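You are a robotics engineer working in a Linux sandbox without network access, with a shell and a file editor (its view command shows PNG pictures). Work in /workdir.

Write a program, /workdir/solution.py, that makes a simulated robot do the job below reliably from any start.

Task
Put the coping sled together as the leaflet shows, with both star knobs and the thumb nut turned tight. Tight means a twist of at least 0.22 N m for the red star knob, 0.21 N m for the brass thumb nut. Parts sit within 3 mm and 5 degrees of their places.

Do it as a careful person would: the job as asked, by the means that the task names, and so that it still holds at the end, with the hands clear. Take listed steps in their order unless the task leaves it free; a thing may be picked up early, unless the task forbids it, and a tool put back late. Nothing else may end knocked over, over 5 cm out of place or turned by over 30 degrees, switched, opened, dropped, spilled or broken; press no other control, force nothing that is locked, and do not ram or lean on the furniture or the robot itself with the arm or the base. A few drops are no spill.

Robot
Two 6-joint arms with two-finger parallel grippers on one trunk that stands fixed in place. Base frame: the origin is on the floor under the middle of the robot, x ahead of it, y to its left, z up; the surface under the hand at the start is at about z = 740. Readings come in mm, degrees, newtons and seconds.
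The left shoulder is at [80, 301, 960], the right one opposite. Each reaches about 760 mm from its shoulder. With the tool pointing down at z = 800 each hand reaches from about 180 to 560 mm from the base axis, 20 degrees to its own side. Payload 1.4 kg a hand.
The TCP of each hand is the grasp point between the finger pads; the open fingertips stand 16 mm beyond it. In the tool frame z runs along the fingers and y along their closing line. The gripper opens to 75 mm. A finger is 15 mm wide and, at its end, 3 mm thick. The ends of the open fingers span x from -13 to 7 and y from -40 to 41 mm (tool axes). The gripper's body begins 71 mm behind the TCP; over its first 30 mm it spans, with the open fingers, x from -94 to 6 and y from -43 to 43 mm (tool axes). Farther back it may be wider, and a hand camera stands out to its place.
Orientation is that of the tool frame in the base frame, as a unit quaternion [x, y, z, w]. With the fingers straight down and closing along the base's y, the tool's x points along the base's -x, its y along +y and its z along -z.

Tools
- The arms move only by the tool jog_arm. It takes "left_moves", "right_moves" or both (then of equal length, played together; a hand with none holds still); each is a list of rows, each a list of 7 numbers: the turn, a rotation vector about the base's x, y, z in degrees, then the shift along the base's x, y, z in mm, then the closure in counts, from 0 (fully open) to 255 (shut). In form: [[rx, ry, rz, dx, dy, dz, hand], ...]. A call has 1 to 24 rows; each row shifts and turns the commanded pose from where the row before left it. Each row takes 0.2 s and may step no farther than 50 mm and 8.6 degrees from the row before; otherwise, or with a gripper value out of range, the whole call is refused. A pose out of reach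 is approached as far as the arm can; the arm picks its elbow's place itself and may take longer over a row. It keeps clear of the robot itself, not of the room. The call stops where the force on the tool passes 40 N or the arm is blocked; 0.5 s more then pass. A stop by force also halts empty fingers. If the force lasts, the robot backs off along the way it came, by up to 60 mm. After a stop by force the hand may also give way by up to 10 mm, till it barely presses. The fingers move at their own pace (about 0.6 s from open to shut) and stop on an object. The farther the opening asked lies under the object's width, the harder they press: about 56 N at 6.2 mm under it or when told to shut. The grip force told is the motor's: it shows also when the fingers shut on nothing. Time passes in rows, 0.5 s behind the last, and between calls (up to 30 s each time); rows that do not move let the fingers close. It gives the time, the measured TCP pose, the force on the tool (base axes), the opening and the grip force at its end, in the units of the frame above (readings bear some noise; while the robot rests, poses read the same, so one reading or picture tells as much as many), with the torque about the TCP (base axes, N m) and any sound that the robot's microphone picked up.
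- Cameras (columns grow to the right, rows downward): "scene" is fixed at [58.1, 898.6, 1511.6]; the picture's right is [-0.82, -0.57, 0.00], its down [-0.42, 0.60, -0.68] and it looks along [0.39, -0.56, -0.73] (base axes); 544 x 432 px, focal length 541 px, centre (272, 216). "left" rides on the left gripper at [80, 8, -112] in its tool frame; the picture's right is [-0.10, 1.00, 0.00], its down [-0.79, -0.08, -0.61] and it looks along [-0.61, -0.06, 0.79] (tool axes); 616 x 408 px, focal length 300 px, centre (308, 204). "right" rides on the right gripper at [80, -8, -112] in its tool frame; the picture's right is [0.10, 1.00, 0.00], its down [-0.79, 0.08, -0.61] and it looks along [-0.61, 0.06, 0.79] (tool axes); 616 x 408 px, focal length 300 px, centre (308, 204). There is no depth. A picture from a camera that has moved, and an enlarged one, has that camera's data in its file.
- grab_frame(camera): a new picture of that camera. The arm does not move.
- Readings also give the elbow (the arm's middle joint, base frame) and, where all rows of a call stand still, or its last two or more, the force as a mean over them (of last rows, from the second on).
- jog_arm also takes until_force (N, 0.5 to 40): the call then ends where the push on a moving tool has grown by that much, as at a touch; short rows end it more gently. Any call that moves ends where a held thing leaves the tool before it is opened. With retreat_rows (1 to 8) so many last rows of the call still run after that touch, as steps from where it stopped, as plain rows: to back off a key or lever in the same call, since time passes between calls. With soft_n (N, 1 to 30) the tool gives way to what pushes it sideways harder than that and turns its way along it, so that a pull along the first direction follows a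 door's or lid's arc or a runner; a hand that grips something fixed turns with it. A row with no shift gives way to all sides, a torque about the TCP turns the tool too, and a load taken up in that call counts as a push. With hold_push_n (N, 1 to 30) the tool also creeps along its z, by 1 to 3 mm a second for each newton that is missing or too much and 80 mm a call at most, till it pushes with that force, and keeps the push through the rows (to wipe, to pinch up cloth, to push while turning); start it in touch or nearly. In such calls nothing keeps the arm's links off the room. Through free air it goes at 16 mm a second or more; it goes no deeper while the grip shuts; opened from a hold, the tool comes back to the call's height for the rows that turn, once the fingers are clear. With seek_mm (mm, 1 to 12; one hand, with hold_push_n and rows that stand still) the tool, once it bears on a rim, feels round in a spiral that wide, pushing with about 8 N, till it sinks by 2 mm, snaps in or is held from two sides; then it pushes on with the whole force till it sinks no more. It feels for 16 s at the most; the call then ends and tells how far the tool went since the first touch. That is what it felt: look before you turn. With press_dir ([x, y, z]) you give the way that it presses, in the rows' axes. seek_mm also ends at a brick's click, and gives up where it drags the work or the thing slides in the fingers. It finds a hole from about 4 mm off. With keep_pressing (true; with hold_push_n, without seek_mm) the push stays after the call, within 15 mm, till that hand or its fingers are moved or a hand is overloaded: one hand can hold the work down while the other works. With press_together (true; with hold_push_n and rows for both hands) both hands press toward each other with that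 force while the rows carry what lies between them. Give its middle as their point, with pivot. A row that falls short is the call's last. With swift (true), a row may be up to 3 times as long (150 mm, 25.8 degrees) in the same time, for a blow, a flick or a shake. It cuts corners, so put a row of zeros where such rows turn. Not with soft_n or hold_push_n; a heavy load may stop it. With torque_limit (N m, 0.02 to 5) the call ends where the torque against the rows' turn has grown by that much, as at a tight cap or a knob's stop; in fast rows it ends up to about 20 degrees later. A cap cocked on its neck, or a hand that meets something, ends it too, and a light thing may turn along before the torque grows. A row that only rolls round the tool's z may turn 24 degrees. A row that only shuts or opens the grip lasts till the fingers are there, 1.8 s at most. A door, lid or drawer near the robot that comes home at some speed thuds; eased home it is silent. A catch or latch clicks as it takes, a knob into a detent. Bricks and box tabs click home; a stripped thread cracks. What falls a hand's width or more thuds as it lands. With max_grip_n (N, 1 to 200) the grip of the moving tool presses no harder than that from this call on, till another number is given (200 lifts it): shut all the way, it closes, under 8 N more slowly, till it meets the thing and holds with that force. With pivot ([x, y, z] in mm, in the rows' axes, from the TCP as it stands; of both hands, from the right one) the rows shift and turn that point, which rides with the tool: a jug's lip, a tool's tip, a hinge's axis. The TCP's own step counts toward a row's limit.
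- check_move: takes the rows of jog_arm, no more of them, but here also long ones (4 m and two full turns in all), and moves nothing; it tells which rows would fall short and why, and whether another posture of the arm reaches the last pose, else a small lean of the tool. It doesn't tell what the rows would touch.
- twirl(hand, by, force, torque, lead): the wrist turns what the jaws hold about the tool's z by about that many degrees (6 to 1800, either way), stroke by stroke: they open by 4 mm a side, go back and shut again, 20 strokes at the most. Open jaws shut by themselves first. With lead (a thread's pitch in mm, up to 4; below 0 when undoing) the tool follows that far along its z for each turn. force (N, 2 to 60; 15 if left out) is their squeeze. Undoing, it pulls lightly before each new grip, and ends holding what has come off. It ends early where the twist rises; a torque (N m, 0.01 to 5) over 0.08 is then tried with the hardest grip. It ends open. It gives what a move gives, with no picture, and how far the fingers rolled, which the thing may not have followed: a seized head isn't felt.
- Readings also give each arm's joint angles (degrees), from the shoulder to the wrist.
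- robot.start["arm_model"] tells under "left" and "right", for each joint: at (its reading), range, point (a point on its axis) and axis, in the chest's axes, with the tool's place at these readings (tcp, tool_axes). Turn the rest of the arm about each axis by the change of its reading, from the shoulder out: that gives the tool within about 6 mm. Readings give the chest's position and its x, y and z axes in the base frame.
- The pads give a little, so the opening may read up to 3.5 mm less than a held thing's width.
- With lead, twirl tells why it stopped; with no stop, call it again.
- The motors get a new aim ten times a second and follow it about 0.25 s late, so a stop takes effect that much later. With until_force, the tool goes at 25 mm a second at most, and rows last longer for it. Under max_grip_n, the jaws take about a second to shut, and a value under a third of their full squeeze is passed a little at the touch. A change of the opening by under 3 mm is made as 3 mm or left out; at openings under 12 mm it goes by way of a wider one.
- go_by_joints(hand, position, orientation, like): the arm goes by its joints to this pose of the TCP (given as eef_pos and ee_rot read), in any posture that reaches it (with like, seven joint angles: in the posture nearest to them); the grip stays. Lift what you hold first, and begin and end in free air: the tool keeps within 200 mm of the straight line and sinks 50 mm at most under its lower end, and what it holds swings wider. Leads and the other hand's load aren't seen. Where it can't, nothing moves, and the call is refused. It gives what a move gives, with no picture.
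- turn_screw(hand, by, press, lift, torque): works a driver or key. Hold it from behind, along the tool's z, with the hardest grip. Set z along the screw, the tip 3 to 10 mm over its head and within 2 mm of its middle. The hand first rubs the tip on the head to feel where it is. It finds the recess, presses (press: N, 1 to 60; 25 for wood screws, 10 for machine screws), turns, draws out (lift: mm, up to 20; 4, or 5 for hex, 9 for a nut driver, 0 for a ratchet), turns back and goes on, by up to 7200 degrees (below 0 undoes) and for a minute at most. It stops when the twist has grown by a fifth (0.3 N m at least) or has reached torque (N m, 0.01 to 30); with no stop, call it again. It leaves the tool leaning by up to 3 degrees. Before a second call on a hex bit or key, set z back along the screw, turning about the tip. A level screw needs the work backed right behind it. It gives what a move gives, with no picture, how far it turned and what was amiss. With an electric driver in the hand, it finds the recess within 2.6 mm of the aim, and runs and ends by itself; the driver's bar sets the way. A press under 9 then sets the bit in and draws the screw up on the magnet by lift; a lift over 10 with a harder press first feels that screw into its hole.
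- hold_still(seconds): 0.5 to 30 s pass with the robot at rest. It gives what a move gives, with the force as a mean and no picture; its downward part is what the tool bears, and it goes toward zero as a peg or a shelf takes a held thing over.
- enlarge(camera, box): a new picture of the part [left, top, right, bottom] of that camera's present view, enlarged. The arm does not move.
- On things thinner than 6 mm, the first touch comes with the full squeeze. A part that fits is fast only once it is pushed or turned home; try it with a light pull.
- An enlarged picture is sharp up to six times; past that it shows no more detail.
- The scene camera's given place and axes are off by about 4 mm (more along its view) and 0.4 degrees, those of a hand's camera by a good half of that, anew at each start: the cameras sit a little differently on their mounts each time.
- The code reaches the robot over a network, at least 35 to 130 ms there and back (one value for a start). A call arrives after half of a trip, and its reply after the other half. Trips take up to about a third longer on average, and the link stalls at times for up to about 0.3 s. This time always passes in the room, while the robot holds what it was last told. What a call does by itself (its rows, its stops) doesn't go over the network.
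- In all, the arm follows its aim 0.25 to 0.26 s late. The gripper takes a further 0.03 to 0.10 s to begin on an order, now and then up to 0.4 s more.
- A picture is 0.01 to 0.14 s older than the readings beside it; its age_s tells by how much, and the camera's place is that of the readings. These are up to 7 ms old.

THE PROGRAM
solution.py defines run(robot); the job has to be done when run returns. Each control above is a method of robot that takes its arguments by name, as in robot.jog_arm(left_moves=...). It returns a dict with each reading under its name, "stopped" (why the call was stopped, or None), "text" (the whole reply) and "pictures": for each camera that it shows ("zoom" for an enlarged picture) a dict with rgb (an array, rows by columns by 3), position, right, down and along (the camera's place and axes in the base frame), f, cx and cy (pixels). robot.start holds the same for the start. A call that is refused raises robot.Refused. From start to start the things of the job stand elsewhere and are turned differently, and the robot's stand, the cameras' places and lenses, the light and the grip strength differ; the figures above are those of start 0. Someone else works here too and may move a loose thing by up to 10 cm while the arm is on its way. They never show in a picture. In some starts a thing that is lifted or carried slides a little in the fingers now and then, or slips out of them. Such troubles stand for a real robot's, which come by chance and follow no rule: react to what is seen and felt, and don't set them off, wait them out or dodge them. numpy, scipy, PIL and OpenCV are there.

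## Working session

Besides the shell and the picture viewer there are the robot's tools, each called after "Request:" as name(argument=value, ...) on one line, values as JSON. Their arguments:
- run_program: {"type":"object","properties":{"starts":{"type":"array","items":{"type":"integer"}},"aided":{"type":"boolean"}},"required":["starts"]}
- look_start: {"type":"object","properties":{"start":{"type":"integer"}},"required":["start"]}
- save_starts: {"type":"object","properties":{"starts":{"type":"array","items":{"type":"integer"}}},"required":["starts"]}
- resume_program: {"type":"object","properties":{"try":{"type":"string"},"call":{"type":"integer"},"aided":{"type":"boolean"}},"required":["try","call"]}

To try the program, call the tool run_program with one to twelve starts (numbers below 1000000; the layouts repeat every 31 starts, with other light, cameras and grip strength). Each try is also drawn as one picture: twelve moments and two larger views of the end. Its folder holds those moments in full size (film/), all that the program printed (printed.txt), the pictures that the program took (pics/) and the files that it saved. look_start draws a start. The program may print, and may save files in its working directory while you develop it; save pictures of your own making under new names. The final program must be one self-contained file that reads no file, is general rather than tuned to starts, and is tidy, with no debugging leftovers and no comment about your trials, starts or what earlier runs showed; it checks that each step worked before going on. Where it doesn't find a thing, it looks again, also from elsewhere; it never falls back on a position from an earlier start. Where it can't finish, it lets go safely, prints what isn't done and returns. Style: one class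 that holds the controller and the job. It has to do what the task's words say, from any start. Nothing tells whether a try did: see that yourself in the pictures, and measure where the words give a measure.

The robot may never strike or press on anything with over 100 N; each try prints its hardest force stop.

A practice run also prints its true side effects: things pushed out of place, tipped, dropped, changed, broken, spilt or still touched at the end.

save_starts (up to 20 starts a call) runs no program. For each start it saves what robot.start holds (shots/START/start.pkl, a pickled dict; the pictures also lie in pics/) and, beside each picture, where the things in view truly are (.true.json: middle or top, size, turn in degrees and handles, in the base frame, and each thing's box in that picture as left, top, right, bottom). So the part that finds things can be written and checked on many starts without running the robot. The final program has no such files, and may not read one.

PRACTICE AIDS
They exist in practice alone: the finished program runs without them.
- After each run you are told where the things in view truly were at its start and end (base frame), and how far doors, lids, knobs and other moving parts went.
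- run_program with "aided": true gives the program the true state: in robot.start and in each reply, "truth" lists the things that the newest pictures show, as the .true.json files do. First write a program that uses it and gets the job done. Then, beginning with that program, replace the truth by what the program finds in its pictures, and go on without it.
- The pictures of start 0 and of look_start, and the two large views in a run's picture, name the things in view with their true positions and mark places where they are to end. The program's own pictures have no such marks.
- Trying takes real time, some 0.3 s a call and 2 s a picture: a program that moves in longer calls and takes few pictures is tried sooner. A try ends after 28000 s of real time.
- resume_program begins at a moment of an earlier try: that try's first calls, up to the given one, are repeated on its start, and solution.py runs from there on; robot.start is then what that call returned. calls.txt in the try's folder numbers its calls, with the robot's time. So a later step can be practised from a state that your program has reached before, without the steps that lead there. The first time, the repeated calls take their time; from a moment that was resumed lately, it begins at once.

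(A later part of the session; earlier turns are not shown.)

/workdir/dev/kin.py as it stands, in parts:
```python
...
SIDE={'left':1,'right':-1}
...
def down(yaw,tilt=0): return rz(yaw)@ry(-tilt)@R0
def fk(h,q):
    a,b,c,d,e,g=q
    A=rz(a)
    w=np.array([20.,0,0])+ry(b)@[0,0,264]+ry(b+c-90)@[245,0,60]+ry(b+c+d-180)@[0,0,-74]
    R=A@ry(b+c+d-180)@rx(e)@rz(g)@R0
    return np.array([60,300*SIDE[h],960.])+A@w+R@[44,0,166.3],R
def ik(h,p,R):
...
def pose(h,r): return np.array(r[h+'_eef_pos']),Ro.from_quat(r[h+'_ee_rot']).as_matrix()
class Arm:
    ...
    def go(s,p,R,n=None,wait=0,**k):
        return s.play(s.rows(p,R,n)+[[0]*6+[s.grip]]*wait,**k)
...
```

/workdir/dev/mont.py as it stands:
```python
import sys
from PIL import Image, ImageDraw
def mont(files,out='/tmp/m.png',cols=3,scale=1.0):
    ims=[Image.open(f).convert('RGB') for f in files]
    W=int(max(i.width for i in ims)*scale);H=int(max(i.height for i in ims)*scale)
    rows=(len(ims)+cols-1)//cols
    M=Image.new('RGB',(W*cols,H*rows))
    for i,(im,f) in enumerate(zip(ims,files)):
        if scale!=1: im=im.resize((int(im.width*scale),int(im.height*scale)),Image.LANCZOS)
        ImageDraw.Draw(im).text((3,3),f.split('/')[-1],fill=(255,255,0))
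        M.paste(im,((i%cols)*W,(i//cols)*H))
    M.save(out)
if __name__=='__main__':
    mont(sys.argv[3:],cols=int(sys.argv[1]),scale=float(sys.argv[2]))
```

View /tmp/m.png

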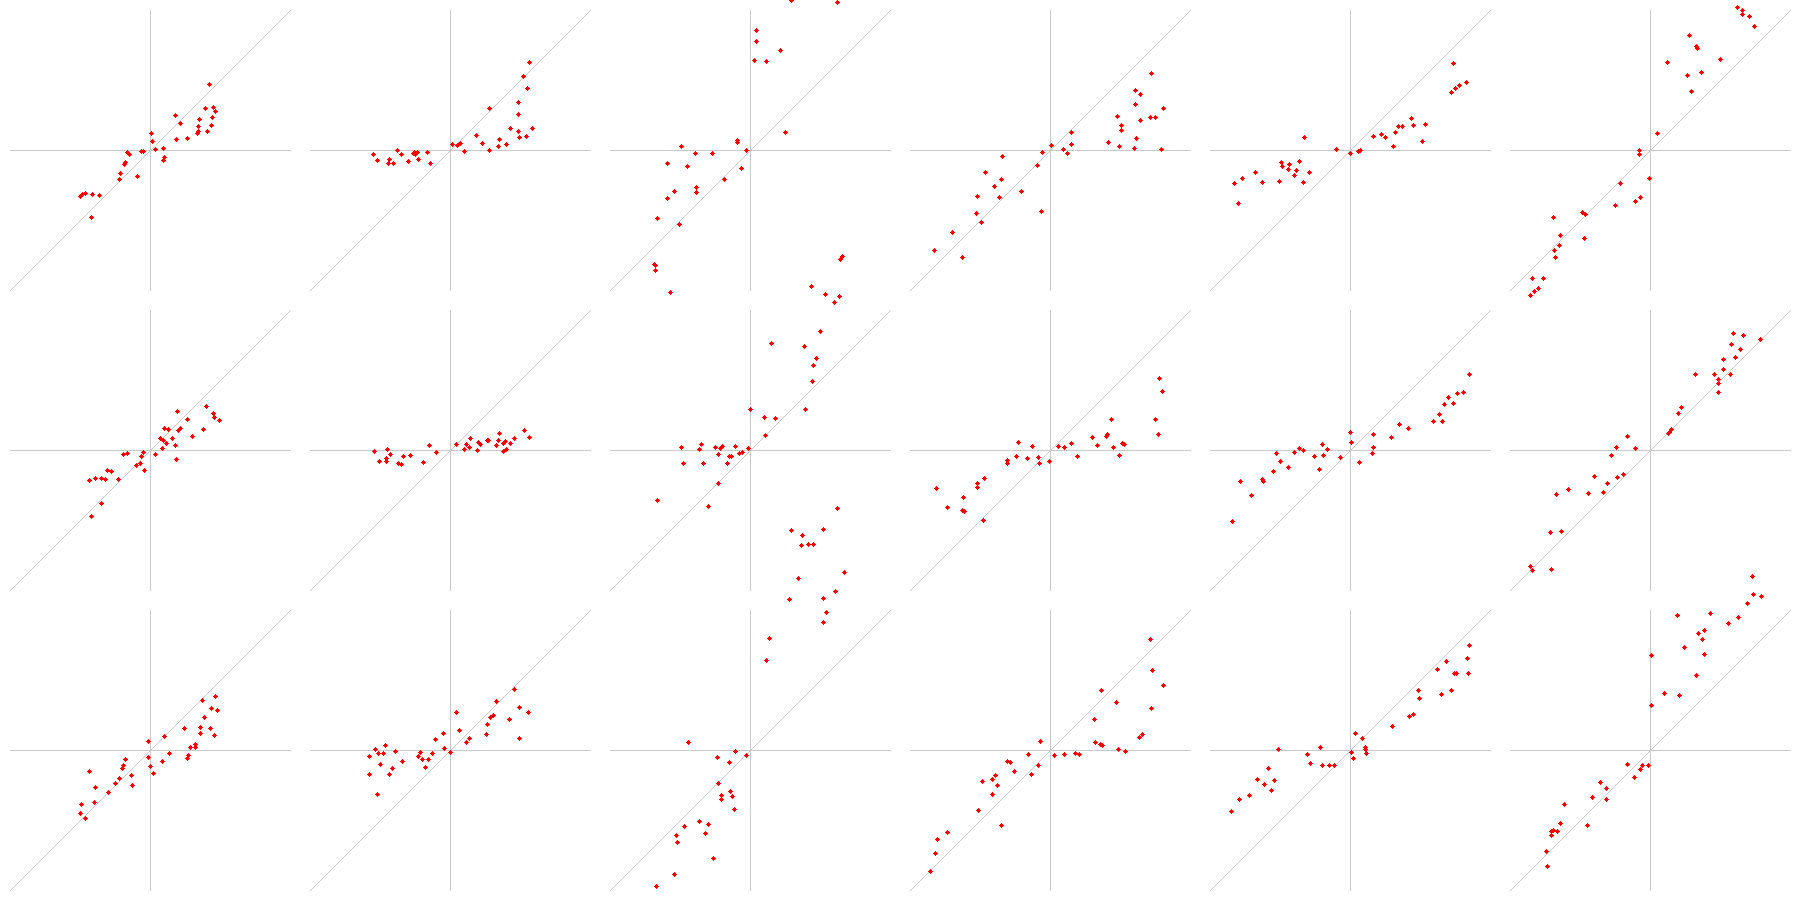

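```bash
cd /workdir; cat > solution.py <<'E'
import sys;sys.path.insert(0,'/workdir/dev')
from kin import *
import pickle
np.set_printoptions(precision=2,suppress=True,linewidth=200)
def proj(p,X):
    d=np.array(X)-p['position'];z=d@p['along']
    return np.array([p['cx']+p['f']*(d@p['right'])/z,p['cy']+p['f']*(d@p['down'])/z]),z
def run(robot):
    A=Arm(robot,'right');L=Arm(robot,'left');log=[]
    L.go([300,400,980],down(0))
    S=robot.start['pictures']['scene']
    def zoom(X,size):
        uv,z=proj(S,X);w=size/z*S['f']/2
        box=[int(np.clip(b,0,m)) for b,m in zip([uv[0]-w,uv[1]-w*432/544,uv[0]+w,uv[1]+w*432/544],(544,432,544,432))]
        log.append((robot.enlarge(camera='scene',box=box)['pictures']['zoom'],{k:v for k,v in A.r.items() if k not in('pictures','truth')}))
    P=np.array([430,-130,850.])
    for yaw,g in ((-37,0),(53,0),(53,255),(-37,255),(130,0)):
        A.grip=g;A.go(P,down(yaw),wait=4)
        zoom(P+down(yaw)@[-10,0,-70],290);zoom(P+down(yaw)@[0,0,-15],130)
    A.go([380,-300,850],down(0))
    for g in (0,85,170,255):
        A.grip=g;A.go(A.cp,A.cR,wait=4);print(A.r['right_width'])
        log.append((robot.grab_frame(camera='right')['pictures']['right'],{k:v for k,v in A.r.items() if k not in('pictures','truth')}))
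        log.append((robot.enlarge(camera='right',box=[154,102,462,306])['pictures']['zoom'],{k:v for k,v in A.r.items() if k not in('pictures','truth')}))
    A.go([300,-400,950],down(0))
    # slide the base by its middle stud
    X=np.array([463,32,795.]);R=down(-35,15)
    L.go(X+[0,0,90],R);L.go(X,R,wait=2)
    robot.grab_frame(camera='left')
    L.grip=255;L.go(X,R,wait=5);print(L.r['text'])
    robot.grab_frame(camera='left')
    for i in range(4):
        L.go(L.cp+[-18,5,0],R,n=6);print(L.r['left_eef_pos'],L.r['left_contact_force'],L.r['stopped'])
    L.go(L.cp+[0,0,40],R,n=6);r=robot.hold_still(seconds=1);print(r['left_contact_force'],r['left_eef_pos']);robot.grab_frame(camera='scene')
    L.go(L.cp+[0,0,-40],R,n=8);r=robot.hold_still(seconds=1);print(r['left_contact_force'],r['left_eef_pos'])
    L.grip=100;L.go(L.cp,R,wait=4);L.go(L.cp+[0,0,90],R)
    pickle.dump(log,open('log.pkl','wb'))
E
```

```text
(no output)
```

Request:
run_program(starts=[3], aided=true)

```text
start 3: the program ran to its end; ended at 64 s after 47 calls; force stops 0; side effects: none; picture: runs/008_start3/film.png
truly, at the start (base frame, mm): green sled base middle [453.0, 33.0, 787.0], turned 83.0 degrees; cherry fence block middle [358.0, 224.0, 749.0], turned 110.0 degrees; black spacer middle [388.0, -132.0, 747.0], turned 83.0 degrees; thick steel washer middle [409.0, -190.0, 759.0], turned -96.0 degrees; cherry fence block middle [305.0, 315.0, 749.0], turned 104.0 degrees; black spacer middle [298.0, 159.0, 747.0], turned 102.0 degrees; thick steel washer middle [402.0, -250.0, 759.0], turned -96.0 degrees; blue clamp bar middle [362.0, 458.0, 745.0], turned -165.0 degrees; walnut grip middle [358.0, -370.0, 775.0], turned 169.0 degrees; orange chip guard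 middle [622.0, 314.0, 761.0], turned 13.0 degrees; red star knob middle [296.0, -90.0, 752.0], turned -29.0 degrees; red star knob middle [482.0, -185.0, 752.0], turned 24.0 degrees; brass thumb nut middle [323.0, -264.0, 748.0], turned 122.0 degrees; peg board middle [406.0, -220.0, 751.0], turned -96.0 degrees; leaflet middle [657.0, 2.0, 873.0], turned -91.0 degrees
truly, at the end (base frame, mm): green sled base middle [380.0, 63.0, 787.0], turned 85.0 degrees; cherry fence block middle [358.0, 224.0, 749.0], turned 110.0 degrees; black spacer middle [388.0, -132.0, 747.0], turned 83.0 degrees; thick steel washer middle [409.0, -190.0, 759.0], turned -96.0 degrees; cherry fence block middle [305.0, 315.0, 749.0], turned 104.0 degrees; black spacer middle [298.0, 159.0, 747.0], turned 102.0 degrees; thick steel washer middle [402.0, -250.0, 759.0], turned -96.0 degrees; blue clamp bar middle [362.0, 458.0, 745.0], turned -165.0 degrees; walnut grip middle [358.0, -370.0, 775.0], turned 169.0 degrees; orange chip guard middle [622.0, 314.0, 761.0], turned 13.0 degrees; red star knob middle [296.0, -90.0, 752.0], turned -29.0 degrees; red star knob middle [482.0, -185.0, 752.0], turned 24.0 degrees; brass thumb nut middle [323.0, -264.0, 748.0], turned 122.0 degrees; leaflet middle [657.0, 2.0, 873.0], turned -91.0 degrees; peg board middle [406.0, -220.0, 751.0], turned -96.0 degrees
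75.0
50.0
25.0
0.0
clock: 45.6
left_eef_pos: [465.0, 30.1, 808.7]
left_ee_rot: [0.295, 0.945, -0.048, 0.132]
left_contact_force: [1.2, -0.8, 4.5]
left_mean force: [1.22, -0.4, 4.14]
left_torque: [-0.03, 0.19, 0.01]
left_width: 7.6
left_gripper_force: 52.1
left_joint angles: [33.4, 49.9, 0.0, 72.0, 41.9, 88.9, -1.1]
left_elbow: [245.1, 178.0, 1129.9]
right_eef_pos: [300.2, -398.2, 940.8]
right_ee_rot: [0.005, 1.0, 0.002, -0.009]
right_contact_force: [0.9, 0.5, -2.3]
right_mean force: [0.84, 0.62, -3.1]
right_torque: [-0.02, -0.08, -0.07]
right_width: 0.0
right_gripper_force: 40.4
right_joint angles: [-19.1, 7.9, 0.0, 105.3, 67.9, 90.1, -18.5]
right_elbow: [112.9, -318.1, 1220.9]
left joints allow a turn about the tool's z of: [120.0, -120.0]
chest position: [-0.2, -0.1, 960.1]
chest axes: [[1.0, 0.0, 0.0001], [0.0, 1.0, 0.0], [-0.0001, 0.0, 1.0]]
[463.2, 29.0, 809.3] [8.6, -2.9, 5.6] None
[455.0, 30.2, 809.3] [10.0, -3.9, 3.0] None
[438.1, 33.0, 809.1] [8.6, -4.0, 3.1] None
[419.9, 36.5, 809.3] [9.3, -3.8, 3.0] None
[4.6, -2.3, -9.2] [389.1, 54.5, 810.6]
[4.8, -1.0, 8.8] [388.7, 54.2, 808.1]
```

```bash
cd /workdir/runs/008*/pics; ls *.png | tr '\n' ' '; python3 /workdir/dev/mont.py 4 0.85 $(ls *zoom.png | head -14) $(ls *left.png | tail -1) $(ls *scene.png | tail -1)
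```

```text
000_left.png 000_right.png 000_scene.png 004_zoom.png 005_zoom.png 007_zoom.png 008_zoom.png 011_zoom.png 012_zoom.png 014_zoom.png 015_zoom.png 019_zoom.png 020_zoom.png 024_right.png 025_zoom.png 027_right.png 028_zoom.png 031_right.png 032_zoom.png 034_right.png 035_zoom.png 040_left.png 042_left.png 051_scene.png 
```

View /tmp/m.png

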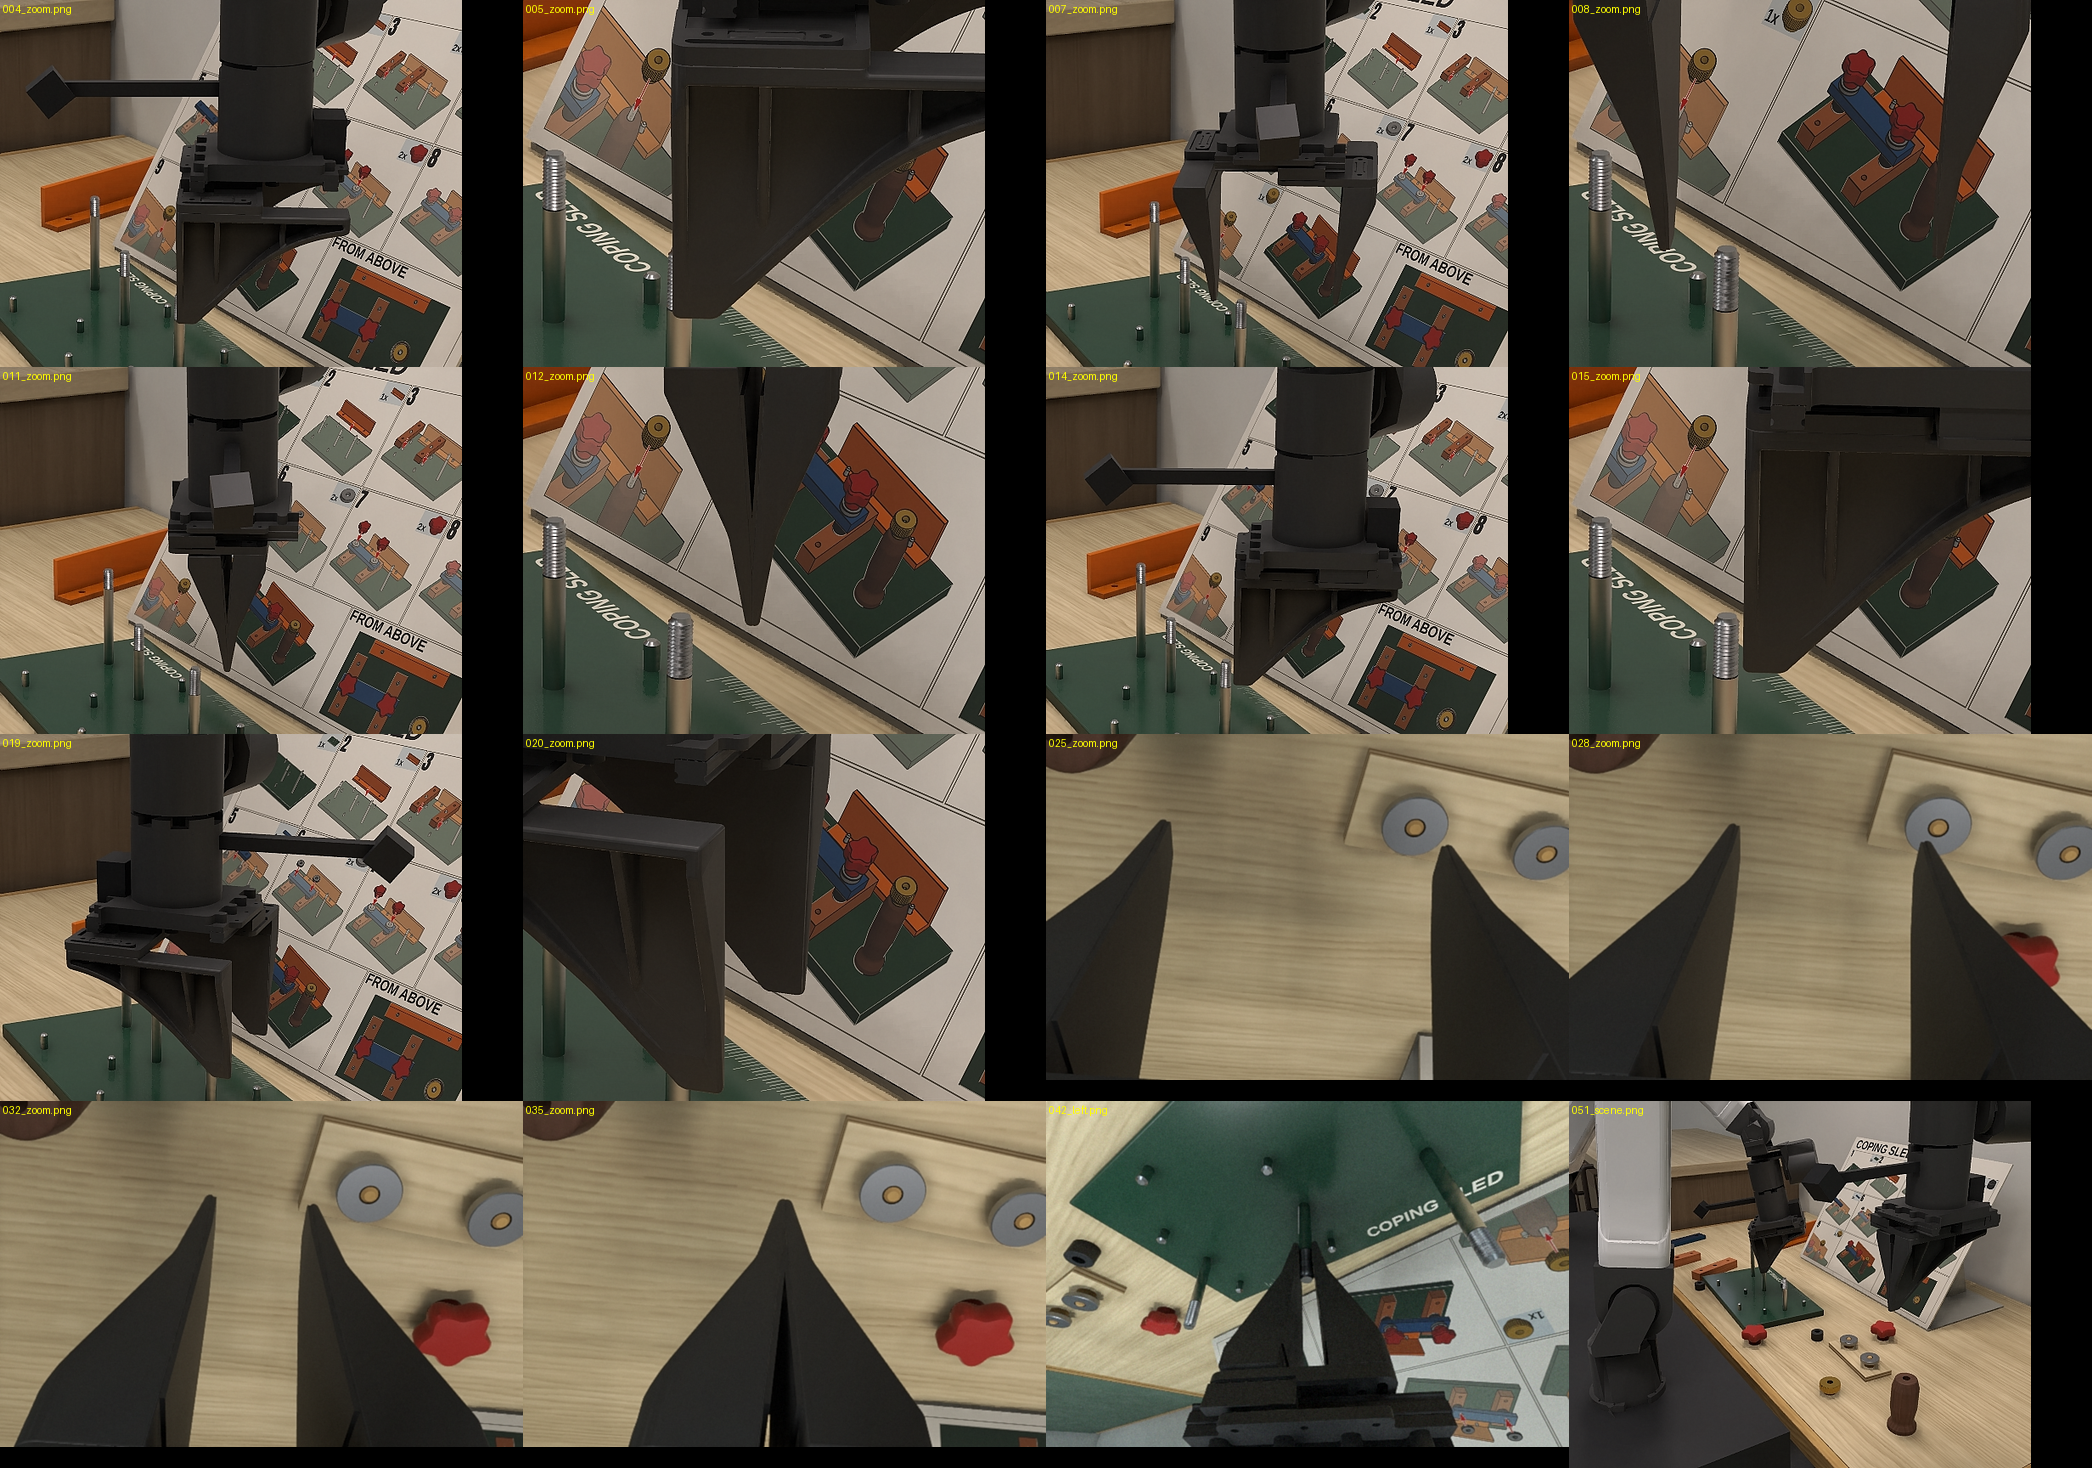

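```bash
cd /workdir/dev; cat > /tmp/k.py <<'E'
import sys;sys.path.insert(0,'/workdir/dev')
from kin import *
import pickle
np.set_printoptions(precision=2,suppress=True,linewidth=200)
def jac(h,q):
    p,R=fk(h,q);J=[]
    for i in range(6):
        d=np.zeros(6);d[i]=.01;a,b=fk(h,q+d)
        J.append(np.r_[(a-p)/1000,Ro.from_matrix(b@R.T).as_rotvec()]/np.radians(.01))
    return np.array(J).T
log=pickle.load(open('/workdir/runs/004_start0/log.pkl','rb'))
E=np.array([np.radians(l[2]-l[1]) for l in log]);T=np.array([jac('left',l[2]).T@np.r_[l[3]['left_contact_force'],l[3]['left_torque']] for l in log])
for j in range(6):
    A=np.c_[E[:,j],np.ones(len(E))];x=np.linalg.lstsq(A,T[:,j],rcond=None)[0];print(j,x,(A@x-T[:,j]).std())
for run in ('006_start3','006_start12'):
  _,log=pickle.load(open(f'/workdir/runs/{run}/log.pkl','rb'))
  for h in SIDE:
    L=[l for l in log if l['h']==h]
    Q=np.array([ik(h,*pose(h,l['r'])) for l in L])
    E=np.radians(Q-[l['cq'] for l in L]);T=np.array([jac(h,q).T@np.r_[l['r'][h+'_contact_force'],l['r'][h+'_torque']] for l,q in zip(L,Q)])
    print(run,h,np.array([np.linalg.lstsq(np.c_[E[:,j],np.ones(len(E))],T[:,j],rcond=None)[0] for j in range(6)]).T.tolist().__repr__()[:0],np.array([np.linalg.lstsq(np.c_[E[:,j],np.ones(len(E))],T[:,j],rcond=None)[0] for j in range(6)]).T.ravel())
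    S=np.sign(np.array([l['cq']-l['q0'] for l in L]))
    for j in range(6): print('   ',j,'+',np.sort(-np.degrees(E[S[:,j]>0,j])),'-',np.sort(np.degrees(E[S[:,j]<0,j])))
E
python3 /tmp/k.py
```

```text
0 [41.49 -0.04] 0.18550158345845416
1 [-27.78   0.05] 0.4374016452060205
2 [124.27  -0.17] 0.4907418676638079
3 [32.15 -0.04] 1.3291758660541788
4 [8.08 0.01] 0.13887031355700558
5 [ 2.24 -0.01] 0.07893949615351738
006_start3 left  [ 31.84 -35.21 167.69 -85.12   3.79   1.27   0.01   0.54   0.04  -0.19   0.     0.14]
    0 + [-0.14 -0.03  0.02  0.09  0.12  0.13  0.14  0.36] - [0.14 0.34 0.42 0.53 0.53 0.7  0.72 0.77 0.77 0.78 0.8  0.84 0.9  1.64]
    1 + [0.27 0.61 0.95 1.24 1.31 1.38 1.43 1.45 1.59] - [1.29 1.69 1.8  1.81 1.9  1.98 1.99 2.01 2.01 2.11 2.23 2.3  2.43]
    2 + [0.49 0.49 0.57 0.57 0.59 1.01 1.03 1.07 1.07 1.12 1.24 1.25] - [-0.17  0.38  0.7   0.78  0.78  0.79  0.87  0.94  0.94  1.25]
    3 + [0.24 0.38 0.6  0.62 0.63 0.64 0.77 0.8  0.89 0.97 1.07] - [-0.29  0.6   0.61  0.66  0.95  1.02  1.06  1.14  1.21  1.29  1.51]
    4 + [0.81 0.94 1.07 1.1  1.18 1.18 1.24] - [-0.9   0.86  0.89  0.96  1.13]
    5 + [0.7  0.91 0.96 1.13 1.48 1.53 1.58 1.69 1.71 1.98 2.02] - [-0.63 -0.58 -0.3  -0.23 -0.04  0.05  0.13  0.43  0.53  0.84  0.87]
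006_start3 right  [ 62.89 -26.9  136.72 -33.53  -0.62   8.18  -0.04   0.45   0.3    0.33   0.05  -0.02]
    0 + [0.23 0.28 0.29 0.31 0.39 0.53 0.54 0.55 0.58 0.6 ] - [0.16 0.32 0.32 0.42 0.45 0.47 0.49 0.52 0.52 0.53 0.54 0.62]
    1 + [0.88 0.99 1.23 1.28 1.3  1.32 1.34 1.58 1.6  1.66] - [-0.58 -0.25  1.79  1.93  1.97  1.98  2.03  2.07  2.09  2.13  2.3   2.4 ]
    2 + [0.6  0.69 0.7  0.98 1.03 1.06 1.1  1.22 1.29 1.33 1.36] - [0.22 0.66 0.75 0.81 1.13 1.15 1.16 1.17 1.21 1.57 1.62]
    3 + [0.25 0.35 0.6  0.79 0.8  0.81 0.88 1.03 1.11 1.2  1.45] - [0.74 0.76 1.   1.02 1.05 1.07 1.11 1.13 1.17 1.18 1.31]
    4 + [0.89 0.98 1.04] - [0.51 0.58 0.78 0.82 0.89 0.93]
    5 + [0.47 0.6  0.66 0.67 0.74 0.76 0.8  0.85 0.89 0.91 0.96 1.16] - [0.76 0.82 0.86 0.92 0.98 1.01 1.01 1.04 1.05 1.06]
006_start12 left  [ 38.75 -28.37 131.76 -86.24   1.3    8.42   0.05   0.49  -0.14   0.56  -0.04   0.06]
    0 + [0.32 0.33 0.39 0.39 0.43 0.5  0.51 0.69 0.69] - [0.05 0.08 0.39 0.43 0.46 0.46 0.47 0.5  0.51 0.53 0.59 0.66 0.71]
    1 + [1.2  1.29 1.41 1.44 1.58 1.73 1.76 1.82 1.86 1.89] - [1.19 1.49 1.54 1.55 1.58 1.59 1.6  1.64 1.66 1.89 2.06 2.17]
    2 + [0.59 0.63 0.74 0.75 0.77 0.77 0.87 0.88 0.92 1.01 1.15] - [0.49 0.53 0.68 0.84 1.29 1.33 1.38 1.4  1.43 1.55 2.14]
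    3 + [-0.38  0.67  0.69  0.81  0.93  1.09  1.3   1.32  1.33  1.39] - [0.27 0.95 1.04 1.07 1.15 1.2  1.26 1.32 1.39 1.41 1.5  1.53]
    4 + [1.15 1.25 1.36 1.39 1.56] - [0.25 1.12 1.18 1.3  1.3 ]
    5 + [0.47 0.51 0.54 0.62 0.67 0.72 0.74 0.79 0.79 0.8  0.87 0.92] - [0.52 0.59 0.62 0.63 0.63 0.74 0.82 0.94 0.96 1.06]
006_start12 right  [  47.82  -34.95  115.76 -100.52    0.88   15.89   -0.12    0.63    0.48    0.53    0.03   -0.16]
    0 + [-0.03  0.24  0.26  0.34  0.35  0.37  0.38  0.39  0.48  0.49] - [-0.43  0.23  0.3   0.31  0.31  0.31  0.32  0.44  0.46  0.49  0.5   0.52]
    1 + [0.19 0.78 0.86 1.18 1.21 1.26 1.29 1.36 1.63 1.75 1.84 2.07] - [1.52 1.62 1.73 1.82 1.89 2.01 2.3  2.35 2.36 2.44]
    2 + [-0.26  0.39  0.51  0.51  0.7   0.72  0.94  1.08  1.19  1.36] - [-1.58 -0.33  0.07  0.23  0.43  0.65  0.85  0.99  1.24  1.25  1.29  1.33]
    3 + [0.49 0.61 0.89 1.01 1.35 1.36 1.37 1.37 1.53 1.53] - [-0.07  0.53  0.93  1.02  1.04  1.06  1.08  1.18  1.23  1.41  1.5   1.54]
    4 + [0.96 1.09 1.09 1.13 1.14 1.18 1.19 1.22 1.25 1.34] - [0.54 0.8  0.82 0.88 0.9  0.99 1.01 1.04 1.11]
    5 + [0.61 0.75 0.84 0.88 0.94 0.96 1.   1.08 1.09 1.15 1.18] - [0.61 0.72 0.8  0.84 0.86 0.91 0.91 0.95 0.99 1.   1.09]
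```

```bash
cd /workdir/dev; cat > /tmp/k.py <<'E'
import sys;sys.path.insert(0,'/workdir/dev')
from kin import *
import pickle
from scipy.optimize import least_squares
np.set_printoptions(precision=2,suppress=True,linewidth=200)
def jac(h,q):
    p,R=fk(h,q);J=[]
    for i in range(6):
        d=np.zeros(6);d[i]=.01;a,b=fk(h,q+d)
        J.append(np.r_[(a-p)/1000,Ro.from_matrix(b@R.T).as_rotvec()]/np.radians(.01))
    return np.array(J).T
log=pickle.load(open('/workdir/runs/004_start0/log.pkl','rb'))
D=[('left',l[2],np.radians(l[2]-l[1]),l[3]) for l in log if l[0]!='rand']
for run in ('006_start3','006_start12'):
  _,log=pickle.load(open(f'/workdir/runs/{run}/log.pkl','rb'))
  for l in log:
    h=l['h'];q=ik(h,*pose(h,l['r']));D.append((h,q,np.radians(q-l['cq']),l['r']))
Js=[jac(h,q) for h,q,e,r in D]
F=np.array([r[h+'_contact_force'] for h,q,e,r in D]);T=np.array([r[h+'_torque'] for h,q,e,r in D])
for name,f,Y in (('F lsq',lambda J,t:np.linalg.lstsq(J[:3].T,t,rcond=None)[0],F),('F full',lambda J,t:np.linalg.solve(J.T,t)[:3],F),('T lsq',lambda J,t:np.linalg.lstsq(J[3:].T,t,rcond=None)[0],T),('T full',lambda J,t:np.linalg.solve(J.T,t)[3:],T),('T wrist',lambda J,t:np.linalg.solve(J[3:,3:].T,t[3:]),T)):
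    res=lambda K:np.array([f(J,K*d[2]) for J,d in zip(Js,D)])-Y
    o=least_squares(lambda K:res(K).ravel(),np.array([80,80,80,10,10,10.]),loss='soft_l1',f_scale=.3*Y.std());print(name,o.x,np.median(abs(res(o.x)),0),Y.std(0))
E
python3 /tmp/k.py
```

```text
F lsq [ 47.12  23.09 244.44  -5.23  -2.19  14.64] [1.93 0.78 0.86] [7.02 4.72 1.77]
F full [36.99 41.84 28.61  3.52 14.84  0.15] [1.3  0.65 0.55] [7.02 4.72 1.77]
T lsq [ 2.91  1.06  1.27 16.12  5.1   8.42] [0.02 0.02 0.02] [0.09 0.09 0.08]
T full [ 1.59  0.01 -0.33  3.47  4.    4.3 ] [0.03 0.02 0.02] [0.09 0.09 0.08]
T wrist [ 80.    97.87 129.73   5.38   5.11   4.44] [0.02 0.02 0.02] [0.09 0.09 0.08]
```

```bash
mkdir -p /workdir/src; cd /workdir/src; cat > a_geom.py <<'E'
"""Assembles the coping sled with two soft arms, guided by the cameras on the hands.

Lengths are in mm and angles in degrees; a pose is a 4 x 4 matrix.
"""
from types import SimpleNamespace as Record

import cv2
import numpy as np
from scipy import ndimage
from scipy.optimize import least_squares
from scipy.spatial import ConvexHull
from scipy.spatial.transform import Rotation

norm = np.linalg.norm
inv = np.linalg.inv
TABLE = 740.0


# ---------------------------------------------------------------- poses

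def shift(x, y=None, z=0.0):
    pose = np.eye(4)
    pose[:3, 3] = x if y is None else (x, y, z)
    return pose


def turn(axis, angle):
    c, s = np.cos(np.radians(angle)), np.sin(np.radians(angle))
    i, j = {"x": (1, 2), "y": (2, 0), "z": (0, 1)}[axis]
    pose = np.eye(4)
    pose[i, i], pose[i, j], pose[j, i], pose[j, j] = c, -s, s, c
    return pose


def from_vector(v):
    """Pose of [rotation vector, shift]."""
    pose = shift(v[3:])
    pose[:3, :3] = cv2.Rodrigues(np.radians(np.asarray(v[:3], float)))[0]
    return pose


def to_vector(pose):
    return np.r_[Rotation.from_matrix(pose[:3, :3]).as_rotvec(degrees=True), pose[:3, 3]]


def apply(pose, points):
    return np.asarray(points, float) @ pose[:3, :3].T + pose[:3, 3]


def on_table(x, y, yaw=0.0, z=0.0):
    return shift(x, y, TABLE + z) @ turn("z", yaw)


def yaw_of(pose):
    return np.degrees(np.arctan2(pose[1, 0] - pose[0, 1], pose[0, 0] + pose[1, 1]))


def lean_of(pose):
    return np.degrees(np.arccos(np.clip(pose[2, 2], -1, 1)))


def wrap(angle, period=360.0):
    return (angle + period / 2) % period - period / 2


def unit(v):
    return v / np.maximum(norm(v, axis=-1, keepdims=True), 1e-9)


def between(a, b, share):
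    """The pose that share of the way from a to b."""
    step = to_vector(inv(a) @ b)
    return a @ from_vector(step * share)


# ---------------------------------------------------------------- arm kinematics

SIDE = {"left": 1, "right": -1}
DOWN = turn("y", 180)
WRIST_TO_TCP = np.array([44.0, 0.0, 166.3])
UPPER_ARM, FOREARM = 264.0, np.hypot(245.0, 60.0)
ELBOW_BEND = np.degrees(np.arctan2(60.0, 245.0))


def shoulder(hand):
    return np.array([60.0, 300.0 * SIDE[hand], 960.0])


def joint_frames(hand, q):
    """Frames of the six joints (swing, shoulder, elbow, pitch, roll, spin) and of the tool."""
    frames = [shift(shoulder(hand)) @ turn("z", q[0])]
    for offset, axis, angle in (((20, 0, 0), "y", q[1]), ((0, 0, UPPER_ARM), "y", q[2] - 90),
                                ((245, 0, 60), "y", q[3] - 90), ((0, 0, -74), "x", q[4]),
                                ((0, 0, 0), "z", q[5])):
        frames.append(frames[-1] @ shift(*offset) @ turn(axis, angle))
    return frames + [frames[-1] @ DOWN @ shift(WRIST_TO_TCP)]


def forward(hand, q):
    return joint_frames(hand, q)[-1]


def inverse(hand, pose):
    """Joint angles for a tool pose, elbow up; None beyond the arm's length."""
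    wrist = apply(pose, -WRIST_TO_TCP) - shoulder(hand)
    swing = np.degrees(np.arctan2(wrist[1], wrist[0]))
    m = turn("z", -swing) @ pose @ DOWN
    pitch = np.arctan2(m[0, 2], m[2, 2])
    roll, spin = np.degrees([np.arcsin(np.clip(-m[1, 2], -1, 1)), np.arctan2(m[1, 0], m[1, 1])])
    out, up = np.hypot(*wrist[:2]) - 20 + 74 * np.sin(pitch), wrist[2] + 74 * np.cos(pitch)
    cosine = (out ** 2 + up ** 2 - UPPER_ARM ** 2 - FOREARM ** 2) / (2 * UPPER_ARM * FOREARM)
    if abs(cosine) > 1:
        return None
    bend = np.arccos(cosine)
    lift = np.degrees(np.arctan2(out, up) - np.arctan2(FOREARM * np.sin(bend), UPPER_ARM + FOREARM * cosine))
    elbow = np.degrees(bend) + ELBOW_BEND
    return np.array([swing, lift, elbow, np.degrees(pitch) + 180 - lift - elbow, roll, spin])


def jacobian(hand, q):
    """The tool's turn (degrees) and shift (mm) in base axes for one degree of each joint."""
    frames = joint_frames(hand, q)
    axes = np.array([frame[:3, axis] for frame, axis in zip(frames, (2, 1, 1, 1, 0, 2))])
    levers = frames[-1][:3, 3] - np.array([frame[:3, 3] for frame in frames[:6]])
    return np.vstack([axes.T, np.radians(np.cross(axes, levers)).T])


def tool_pose(point, yaw, tilt=0.0):
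    """Fingers down at a point; tilt swings the fingertips forward, away from the camera."""
    return shift(point) @ turn("z", yaw) @ turn("y", -tilt) @ DOWN
E
cat > b_shape.py <<'E'


# ---------------------------------------------------------------- shapes

def ring(radius, z, count=24, centre=(0.0, 0.0)):
    a = np.arange(count) * 2 * np.pi / count
    return np.c_[centre[0] + radius * np.cos(a), centre[1] + radius * np.sin(a), np.full(count, z)]


def solid(points):
    """A convex body, as its corners and its planes."""
    points = np.asarray(points, float)
    return Record(points=points, planes=np.unique(ConvexHull(points).equations.round(4), axis=0))


def piece(edges=(), rings=(), solids=()):
    """Edges: point, tangent, the two faces' normals, group. Rings: centre, radius, normal, group."""
    return Record(edges=np.array(edges, float).reshape(-1, 13), rings=np.array(rings, float).reshape(-1, 7),
                  solids=list(solids))


def join(*pieces):
    return piece(np.vstack([p.edges for p in pieces]), np.vstack([p.rings for p in pieces]),
                 [s for p in pieces for s in p.solids])


def line(a, b, normal_1, normal_2, group, step=2.5):
    a, b = np.array(a, float), np.array(b, float)
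    count = max(2, int(norm(b - a) / step))
    return [[*(a + (b - a) * (i + 0.5) / count), *unit(b - a), *unit(np.array(normal_1, float)),
             *unit(np.array(normal_2, float)), group] for i in range(count)]


def circle(centre, radius, z, normal_1, normal_2, group, count=48):
    """The two normals are given as (radial, upward)."""
    rows = []
    for c, s, _ in ring(1, 0, count):
        normals = [unit(np.array([n[0] * c, n[0] * s, n[1]])) for n in (normal_1, normal_2)]
        rows.append([centre[0] + radius * c, centre[1] + radius * s, z, -s, c, 0, *normals[0], *normals[1], group])
    return rows


OUTLINE, HOLE, CREASE, METAL = range(4)


def block(x, y, z, step=2.5):
    """A box between the limits x, y and z."""
    limits, edges = (x, y, z), []
    for along in range(3):
        i, j = (along + 1) % 3, (along + 2) % 3
        for si, sj in ((0, 0), (0, 1), (1, 0), (1, 1)):
            ends = np.zeros((2, 3))
            ends[:, along], ends[:, i], ends[:, j] = limits[along], limits[i][si], limits[j][sj]
            edges += line(*ends, np.eye(3)[i] * (2 * si - 1), np.eye(3)[j] * (2 * sj - 1), OUTLINE, step)
    return piece(edges, solids=[solid([(a, b, c) for a in x for b in y for c in z])])


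def lathe(profile, centre=(0.0, 0.0), group=OUTLINE, count=48, step=1.5, splits=()):
    """A round body from its (radius, z) profile, bottom to top; convex between the split indices."""
    profile = np.array(profile, float)
    slopes = np.diff(profile, axis=0)
    normals = np.vstack([[0, -1], unit(np.c_[slopes[:, 1], -slopes[:, 0]]), [0, 1]])
    edges, rings = [], []
    for i, (radius, z) in enumerate(profile):
        if normals[i, 0] * normals[i + 1, 1] - normals[i, 1] * normals[i + 1, 0] > 0:
            edges += circle(centre, radius, z, normals[i], normals[i + 1], group, count)
    for start, slope, normal in zip(profile, slopes, normals[1:]):
        n = int(norm(slope) / step)
        for radius, z in start + np.outer((np.arange(n) + 0.5) / max(n, 1), slope):
            rings.append([*centre, z, radius, *normal, group])
    cuts = [0, *splits, len(profile) - 1]
    solids = [solid(np.vstack([ring(r, z, 16, centre) for r, z in profile[a:b + 1]])) for a, b in zip(cuts, cuts[1:])]
    return piece(edges, rings, solids)


def holes(centres, radius, z, count=24):
    return piece([row for centre in centres for row in circle(centre, radius, z, (0, 1), (-1, 0), HOLE, count)])
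E
cat > c_vis.py <<'E'


# ---------------------------------------------------------------- pictures

def read_picture(picture):
    axes = np.array([picture["right"], picture["down"], picture["along"]], float).T
    pose = shift(picture["position"])
    pose[:3, :3] = Rotation.from_matrix(axes).as_matrix()
    image = np.asarray(picture["rgb"], np.float32)
    return Record(image=image, pose=pose, f=picture["f"], centre=np.array([picture["cx"], picture["cy"]]),
                  size=np.array(image.shape[1::-1]))


def project(view, points):
    """Pixels of points given in the camera's frame."""
    return points[..., :2] / np.maximum(points[..., 2:], 1.0) * view.f + view.centre


def in_frame(view, pixels, margin=0.0):
    return ((pixels > margin) & (pixels < view.size - margin)).all(-1)


def sample(image, pixels):
    """Bilinear values at a two-dimensional array of pixels."""
    return cv2.remap(image, (pixels - 0.5).astype(np.float32), None, cv2.INTER_LINEAR,
                     borderMode=cv2.BORDER_REPLICATE)


def hidden(points, eye, solids, grow):
    """Which points lie behind one of the solids, as seen from the eye."""
    result = np.zeros(len(points), bool)
    for body in solids:
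        normals, offsets = body.planes[:, :3], body.planes[:, 3] - grow
        start = normals @ eye + offsets
        rate = (points - eye) @ normals.T
        with np.errstate(divide="ignore", invalid="ignore"):
            cross = -start / rate
        enter = np.where(rate < 0, cross, 0).max(1)
        leave = np.where(rate > 0, cross, 1).min(1).clip(max=1)
        result |= enter < leave
    return result


def contour(shape, pose, others=()):
    """Visible edge points of a shape at a pose in the camera's frame, with outward normals and groups."""
    eye = inv(pose)[:3, 3]
    e = shape.edges
    ray = eye - e[:, :3]
    front_1, front_2 = (ray * e[:, 6:9]).sum(1) > 0, (ray * e[:, 9:12]).sum(1) > 0
    normal = unit(np.cross(e[:, 3:6], ray))
    is_hole = e[:, 12] == HOLE
    outward = np.where(is_hole[:, None], e[:, 9:12] * 50, e[:, 6:9] + e[:, 9:12])
    normal *= np.where((normal * outward).sum(1) < 0, -1, 1)[:, None]
    group = np.where(front_1 & front_2 & (e[:, 12] == OUTLINE), CREASE, e[:, 12])
    keep = np.where(is_hole, front_1, front_1 | front_2)
    points, normals, groups = [e[keep, :3]], [normal[keep]], [group[keep]]
    r = shape.rings
    towards = eye[:2] - r[:, :2]
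    cosine = (r[:, 3] * r[:, 4] + (r[:, 2] - eye[2]) * r[:, 5]) / (r[:, 4] * norm(towards, axis=1) + 1e-9)
    r, towards, cosine = (a[np.abs(cosine) < 1] for a in (r, towards, cosine))
    for sign in (1, -1):
        a = np.arctan2(towards[:, 1], towards[:, 0]) + sign * np.arccos(cosine)
        radial = np.c_[np.cos(a), np.sin(a)]
        points.append(np.c_[r[:, :2] + r[:, 3:4] * radial, r[:, 2]])
        normals.append(np.c_[r[:, 4:5] * radial, r[:, 5]])
        groups.append(r[:, 6])
    points, normals, groups = np.vstack(points), np.vstack(normals), np.concatenate(groups).astype(int)
    keep = ~hidden(points, eye, shape.solids, -0.25)
    for solids, other, grow in others:
        to_other = inv(other) @ pose
        keep[keep] = ~hidden(apply(to_other, points[keep]), inv(other)[:3, 3], solids, grow)
    return points[keep], normals[keep], groups[keep]
E
cat > /workdir/dev/meas.py <<'E'
import json,sys,pickle
from PIL import Image
for f in ('a_geom','b_shape','c_vis'): exec(open(f'/workdir/src/{f}.py').read())
np.set_printoptions(precision=2,suppress=True,linewidth=200)
def load(path):
    d=json.load(open(path+'.json'));d['rgb']=np.array(Image.open(path+'.png').convert('RGB'));return read_picture(d)
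def draw(view,shape,pose,k=1,others=()):
    im=cv2.resize(view.image.astype(np.uint8),None,fx=k,fy=k,interpolation=cv2.INTER_CUBIC)
    P,N,G=contour(shape,pose,others)
    for u,g in zip(project(view,apply(pose,P))*k,G):
        if abs(u).max()<1e4: cv2.circle(im,(int((u[0]-.5)*16),int((u[1]-.5)*16)),14,[(0,255,0),(255,255,0),(0,160,255),(255,0,255)][g],-1,cv2.LINE_AA,4)
    return im
def edges(view,u,n,L):
    st=max(.5,L/14);s=np.arange(-L-2*st,L+2.1*st,st);t=np.c_[-n[:,1],n[:,0]]
    img=cv2.GaussianBlur(view.image,(0,0),max(.7,st))
    P=u[:,None]+s[None,:,None]*n[:,None]
    l=sum(sample(img,P+k*t[:,None]) for k in (-1.5,0,1.5))/3
    G=norm(l[:,2:]-l[:,:-2],axis=2)/(2*st);s=s[1:-1]
    pk=(G[:,1:-1]>=G[:,2:])&(G[:,1:-1]>=G[:,:-2])
    k=(np.sqrt(G[:,1:-1])*pk*np.exp(-(s[1:-1]/L)**2)).argmax(1)+1;i=np.arange(len(k))
    a,b,c=G[i,k-1],G[i,k],G[i,k+1]
    return s[k]+st*np.clip(.5*(a-c)/np.minimum(a-2*b+c,-1e-6),-1,1),b*pk.any(1)
def fitp(items,make,p0,sig,Ls=(30,20,12,8,5,3,3),groups=(0,1,2,3),ps=(3,3,3,20,20,20)):
    """items: [views,pose,others]; make(p,i)->shape"""
    p=np.array(p0,float);p0=p.copy()
    for L in Ls:
        data=[]
        for i,(views,pose,others) in enumerate(items):
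            sh=make(p,i);P,N,G=contour(sh,pose,others)
            # derivative of the points by the parameters, through nearest raw samples
            dP=[]
            for j in range(len(p)):
                d=p.copy();d[j]+=1e-4;P2=contour(make(d,i),pose,others)[0]
                dP.append((P2-P)/1e-4 if P2.shape==P.shape else P*0)
            dP=np.array(dP).reshape(len(p),len(P),3)
            for v in views:
                u=project(v,apply(pose,P));n=unit((N@pose[:3,:3].T)[:,:2]);ok=in_frame(v,u,3)&np.isin(G,groups)
                if not ok.any(): continue
                o,c=edges(v,u[ok],n[ok],max(2,L*v.f/1200))
                data.append((i,v,P[ok],dP[:,ok],u[ok]+o[:,None]*n[ok],n[ok],np.minimum(1,c/5)))
        def res(x):
            return np.concatenate([((project(v,apply(items[i][1]@from_vector(x[len(p)+6*i:len(p)+6*i+6]),P+np.tensordot(x[:len(p)],dP,1)))-t)*n).sum(1)*w for i,v,P,dP,t,n,w in data])
        o=least_squares(lambda x:np.r_[res(x),(p+x[:len(p)]-p0)/sig,x[len(p):]/np.tile(ps,len(items))*L/5],np.zeros(len(p)+6*len(items)),loss='cauchy',f_scale=max(.5,L/5),max_nfev=12)
        p=p+o.x[:len(p)]
        for i,it in enumerate(items): it[1]=it[1]@from_vector(o.x[len(p)+6*i:len(p)+6*i+6])
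    print(p,'med',np.median(abs(res(o.x))))
    return p
def aim(view,pose,pt,px):
    """turn the camera so that the point lands on the pixel"""
    a=unit(apply(pose,pt));b=unit(np.r_[(np.array(px)-view.centre)/view.f,1])
    return from_vector(np.r_[np.degrees(np.cross(a,b)),0,0,0])@pose
def save(ims,cols=3,f='/tmp/m.png'):
    H=max(i.shape[0] for i in ims);W=max(i.shape[1] for i in ims)
    M=np.zeros((H*((len(ims)+cols-1)//cols),W*cols,3),np.uint8)
    for i,im in enumerate(ims): M[i//cols*H:i//cols*H+im.shape[0],i%cols*W:i%cols*W+im.shape[1]]=im
    cv2.imwrite(f,M[...,::-1])
E
cat > /workdir/dev/meas1.py <<'E'
from meas import *
D='/workdir/runs/005_start3/pics/'
ims=[]
def do(name,shots,world,pt,make,p0,sig,**k):
    items=[]
    for f,px in shots:
        v=load(D+f+'_zoom');items.append([[v],aim(v,inv(v.pose)@world,pt,px),()])
    print(name);p=fitp(items,make,p0,np.array(sig),**k)
    for i,(vs,pose,_) in enumerate(items): ims.append(draw(vs[0],make(p,i),pose))
    return items
do('fence',[('006',(304,213)),('012',(297,216))],on_table(305,315,104),(0,0,18),lambda p,i:join(block((-p[3],p[3]),(-p[4],p[4]),(0,p[5]),3.1),holes([(0,0)],p[0],p[5]),holes([(0,-p[2]),(0,p[2])],p[1],p[5])),[4.5,3.5,38,13,54,18],[1,1,1,1,.001,1])
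do('spacer',[('036',(231,249)),('042',(246,274))],on_table(298,159),(0,0,14),lambda p,i:join(lathe([(p[1],0),(p[1],p[2]-.5),(p[1]-.5,p[2])]),holes([(0,0)],p[0],p[2])),[4.5,10,14],[1,.001,1])
do('washer',[('085',(327,180)),('091',(320,149))],on_table(402,-250,0,17),(0,0,5),lambda p,i:join(lathe([(p[1],0),(p[1],p[2]-.6),(p[1]-.6,p[2])]),holes([(0,0)],p[0],p[2])),[4.5,14,5],[1,.001,1],Ls=(12,8,5,3,3))
do('nut',[('061',(302,180)),('067',(317,150))],on_table(323,-264),(0,0,15.5),lambda p,i:join(lathe([(p[1],p[2]),(p[1],14.5),(p[3],15.5)]),holes([(0,0)],p[0],15.5)),[4.2,14.3,6,13.4],[1,.001,2,1])
zs=np.array([0,5,10,20,35,55,66,70.])
do('grip',[('073',(313,225)),('079',(310,252))],on_table(358,-370),(0,0,70),lambda p,i:join(lathe(list(zip(p[1:],zs)),splits=(2,3)),holes([(0,0)],p[0],70)),[4.5,18,18,13.5,13.4,15.7,16,14,11.5],[.1,.01,1,1,1,1,1,1,1])
def star(p,i):
    a=np.arange(100)*2*np.pi/100;rows=[]
    for z,r0,n1,n2 in ((p[2],p[0]-p[5],(0,-1),(1,-1)),(p[2]+1.5,p[0],(1,-1),(1,0)),(p[3],p[0],(1,0),(1,1)),(24,p[0]-p[5],(1,1),(0,1))):
        r=r0*(1+p[1]*np.cos(5*a)+p[4]*np.cos(10*a));P=np.c_[r*np.cos(a),r*np.sin(a),a*0+z];T=unit(np.roll(P,-1,0)-np.roll(P,1,0));o=np.c_[T[:,1],-T[:,0],a*0]
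        rows+=list(np.c_[P,T,unit(o*n1[0]+[0,0,n1[1]]),unit(o*n2[0]+[0,0,n2[1]]),a*0])
    return piece(rows,solids=[solid(np.vstack([ring(15,p[2]),ring(15,24)]))])
do('knob',[('049',(300,160)),('055',(292,135))],on_table(296,-90,-29),(0,0,24),star,[17.7,.13,12,22.5,0,1.3],[.01,.1,2,1,.03,1],ps=(3,3,20,20,20,20))
save(ims)
E
cd /workdir/dev; python3 meas1.py
```

```text
fence
[ 4.64  3.52 38.09 12.95 54.   17.41] med 0.16377128254787043
spacer
[ 4.52 10.   13.51] med 0.15444741007951407
washer
[ 4.51 14.    4.53] med 0.28780073046418064
nut
[ 4.3  14.3   6.76 13.42] med 0.2715727622891657
grip
[ 4.74 18.   18.53 17.02 15.76 17.11 17.15 15.06 13.42] med 0.45214520916690776
knob
[17.7   0.14 11.96 21.01 -0.    0.73] med 0.399295249654078
```

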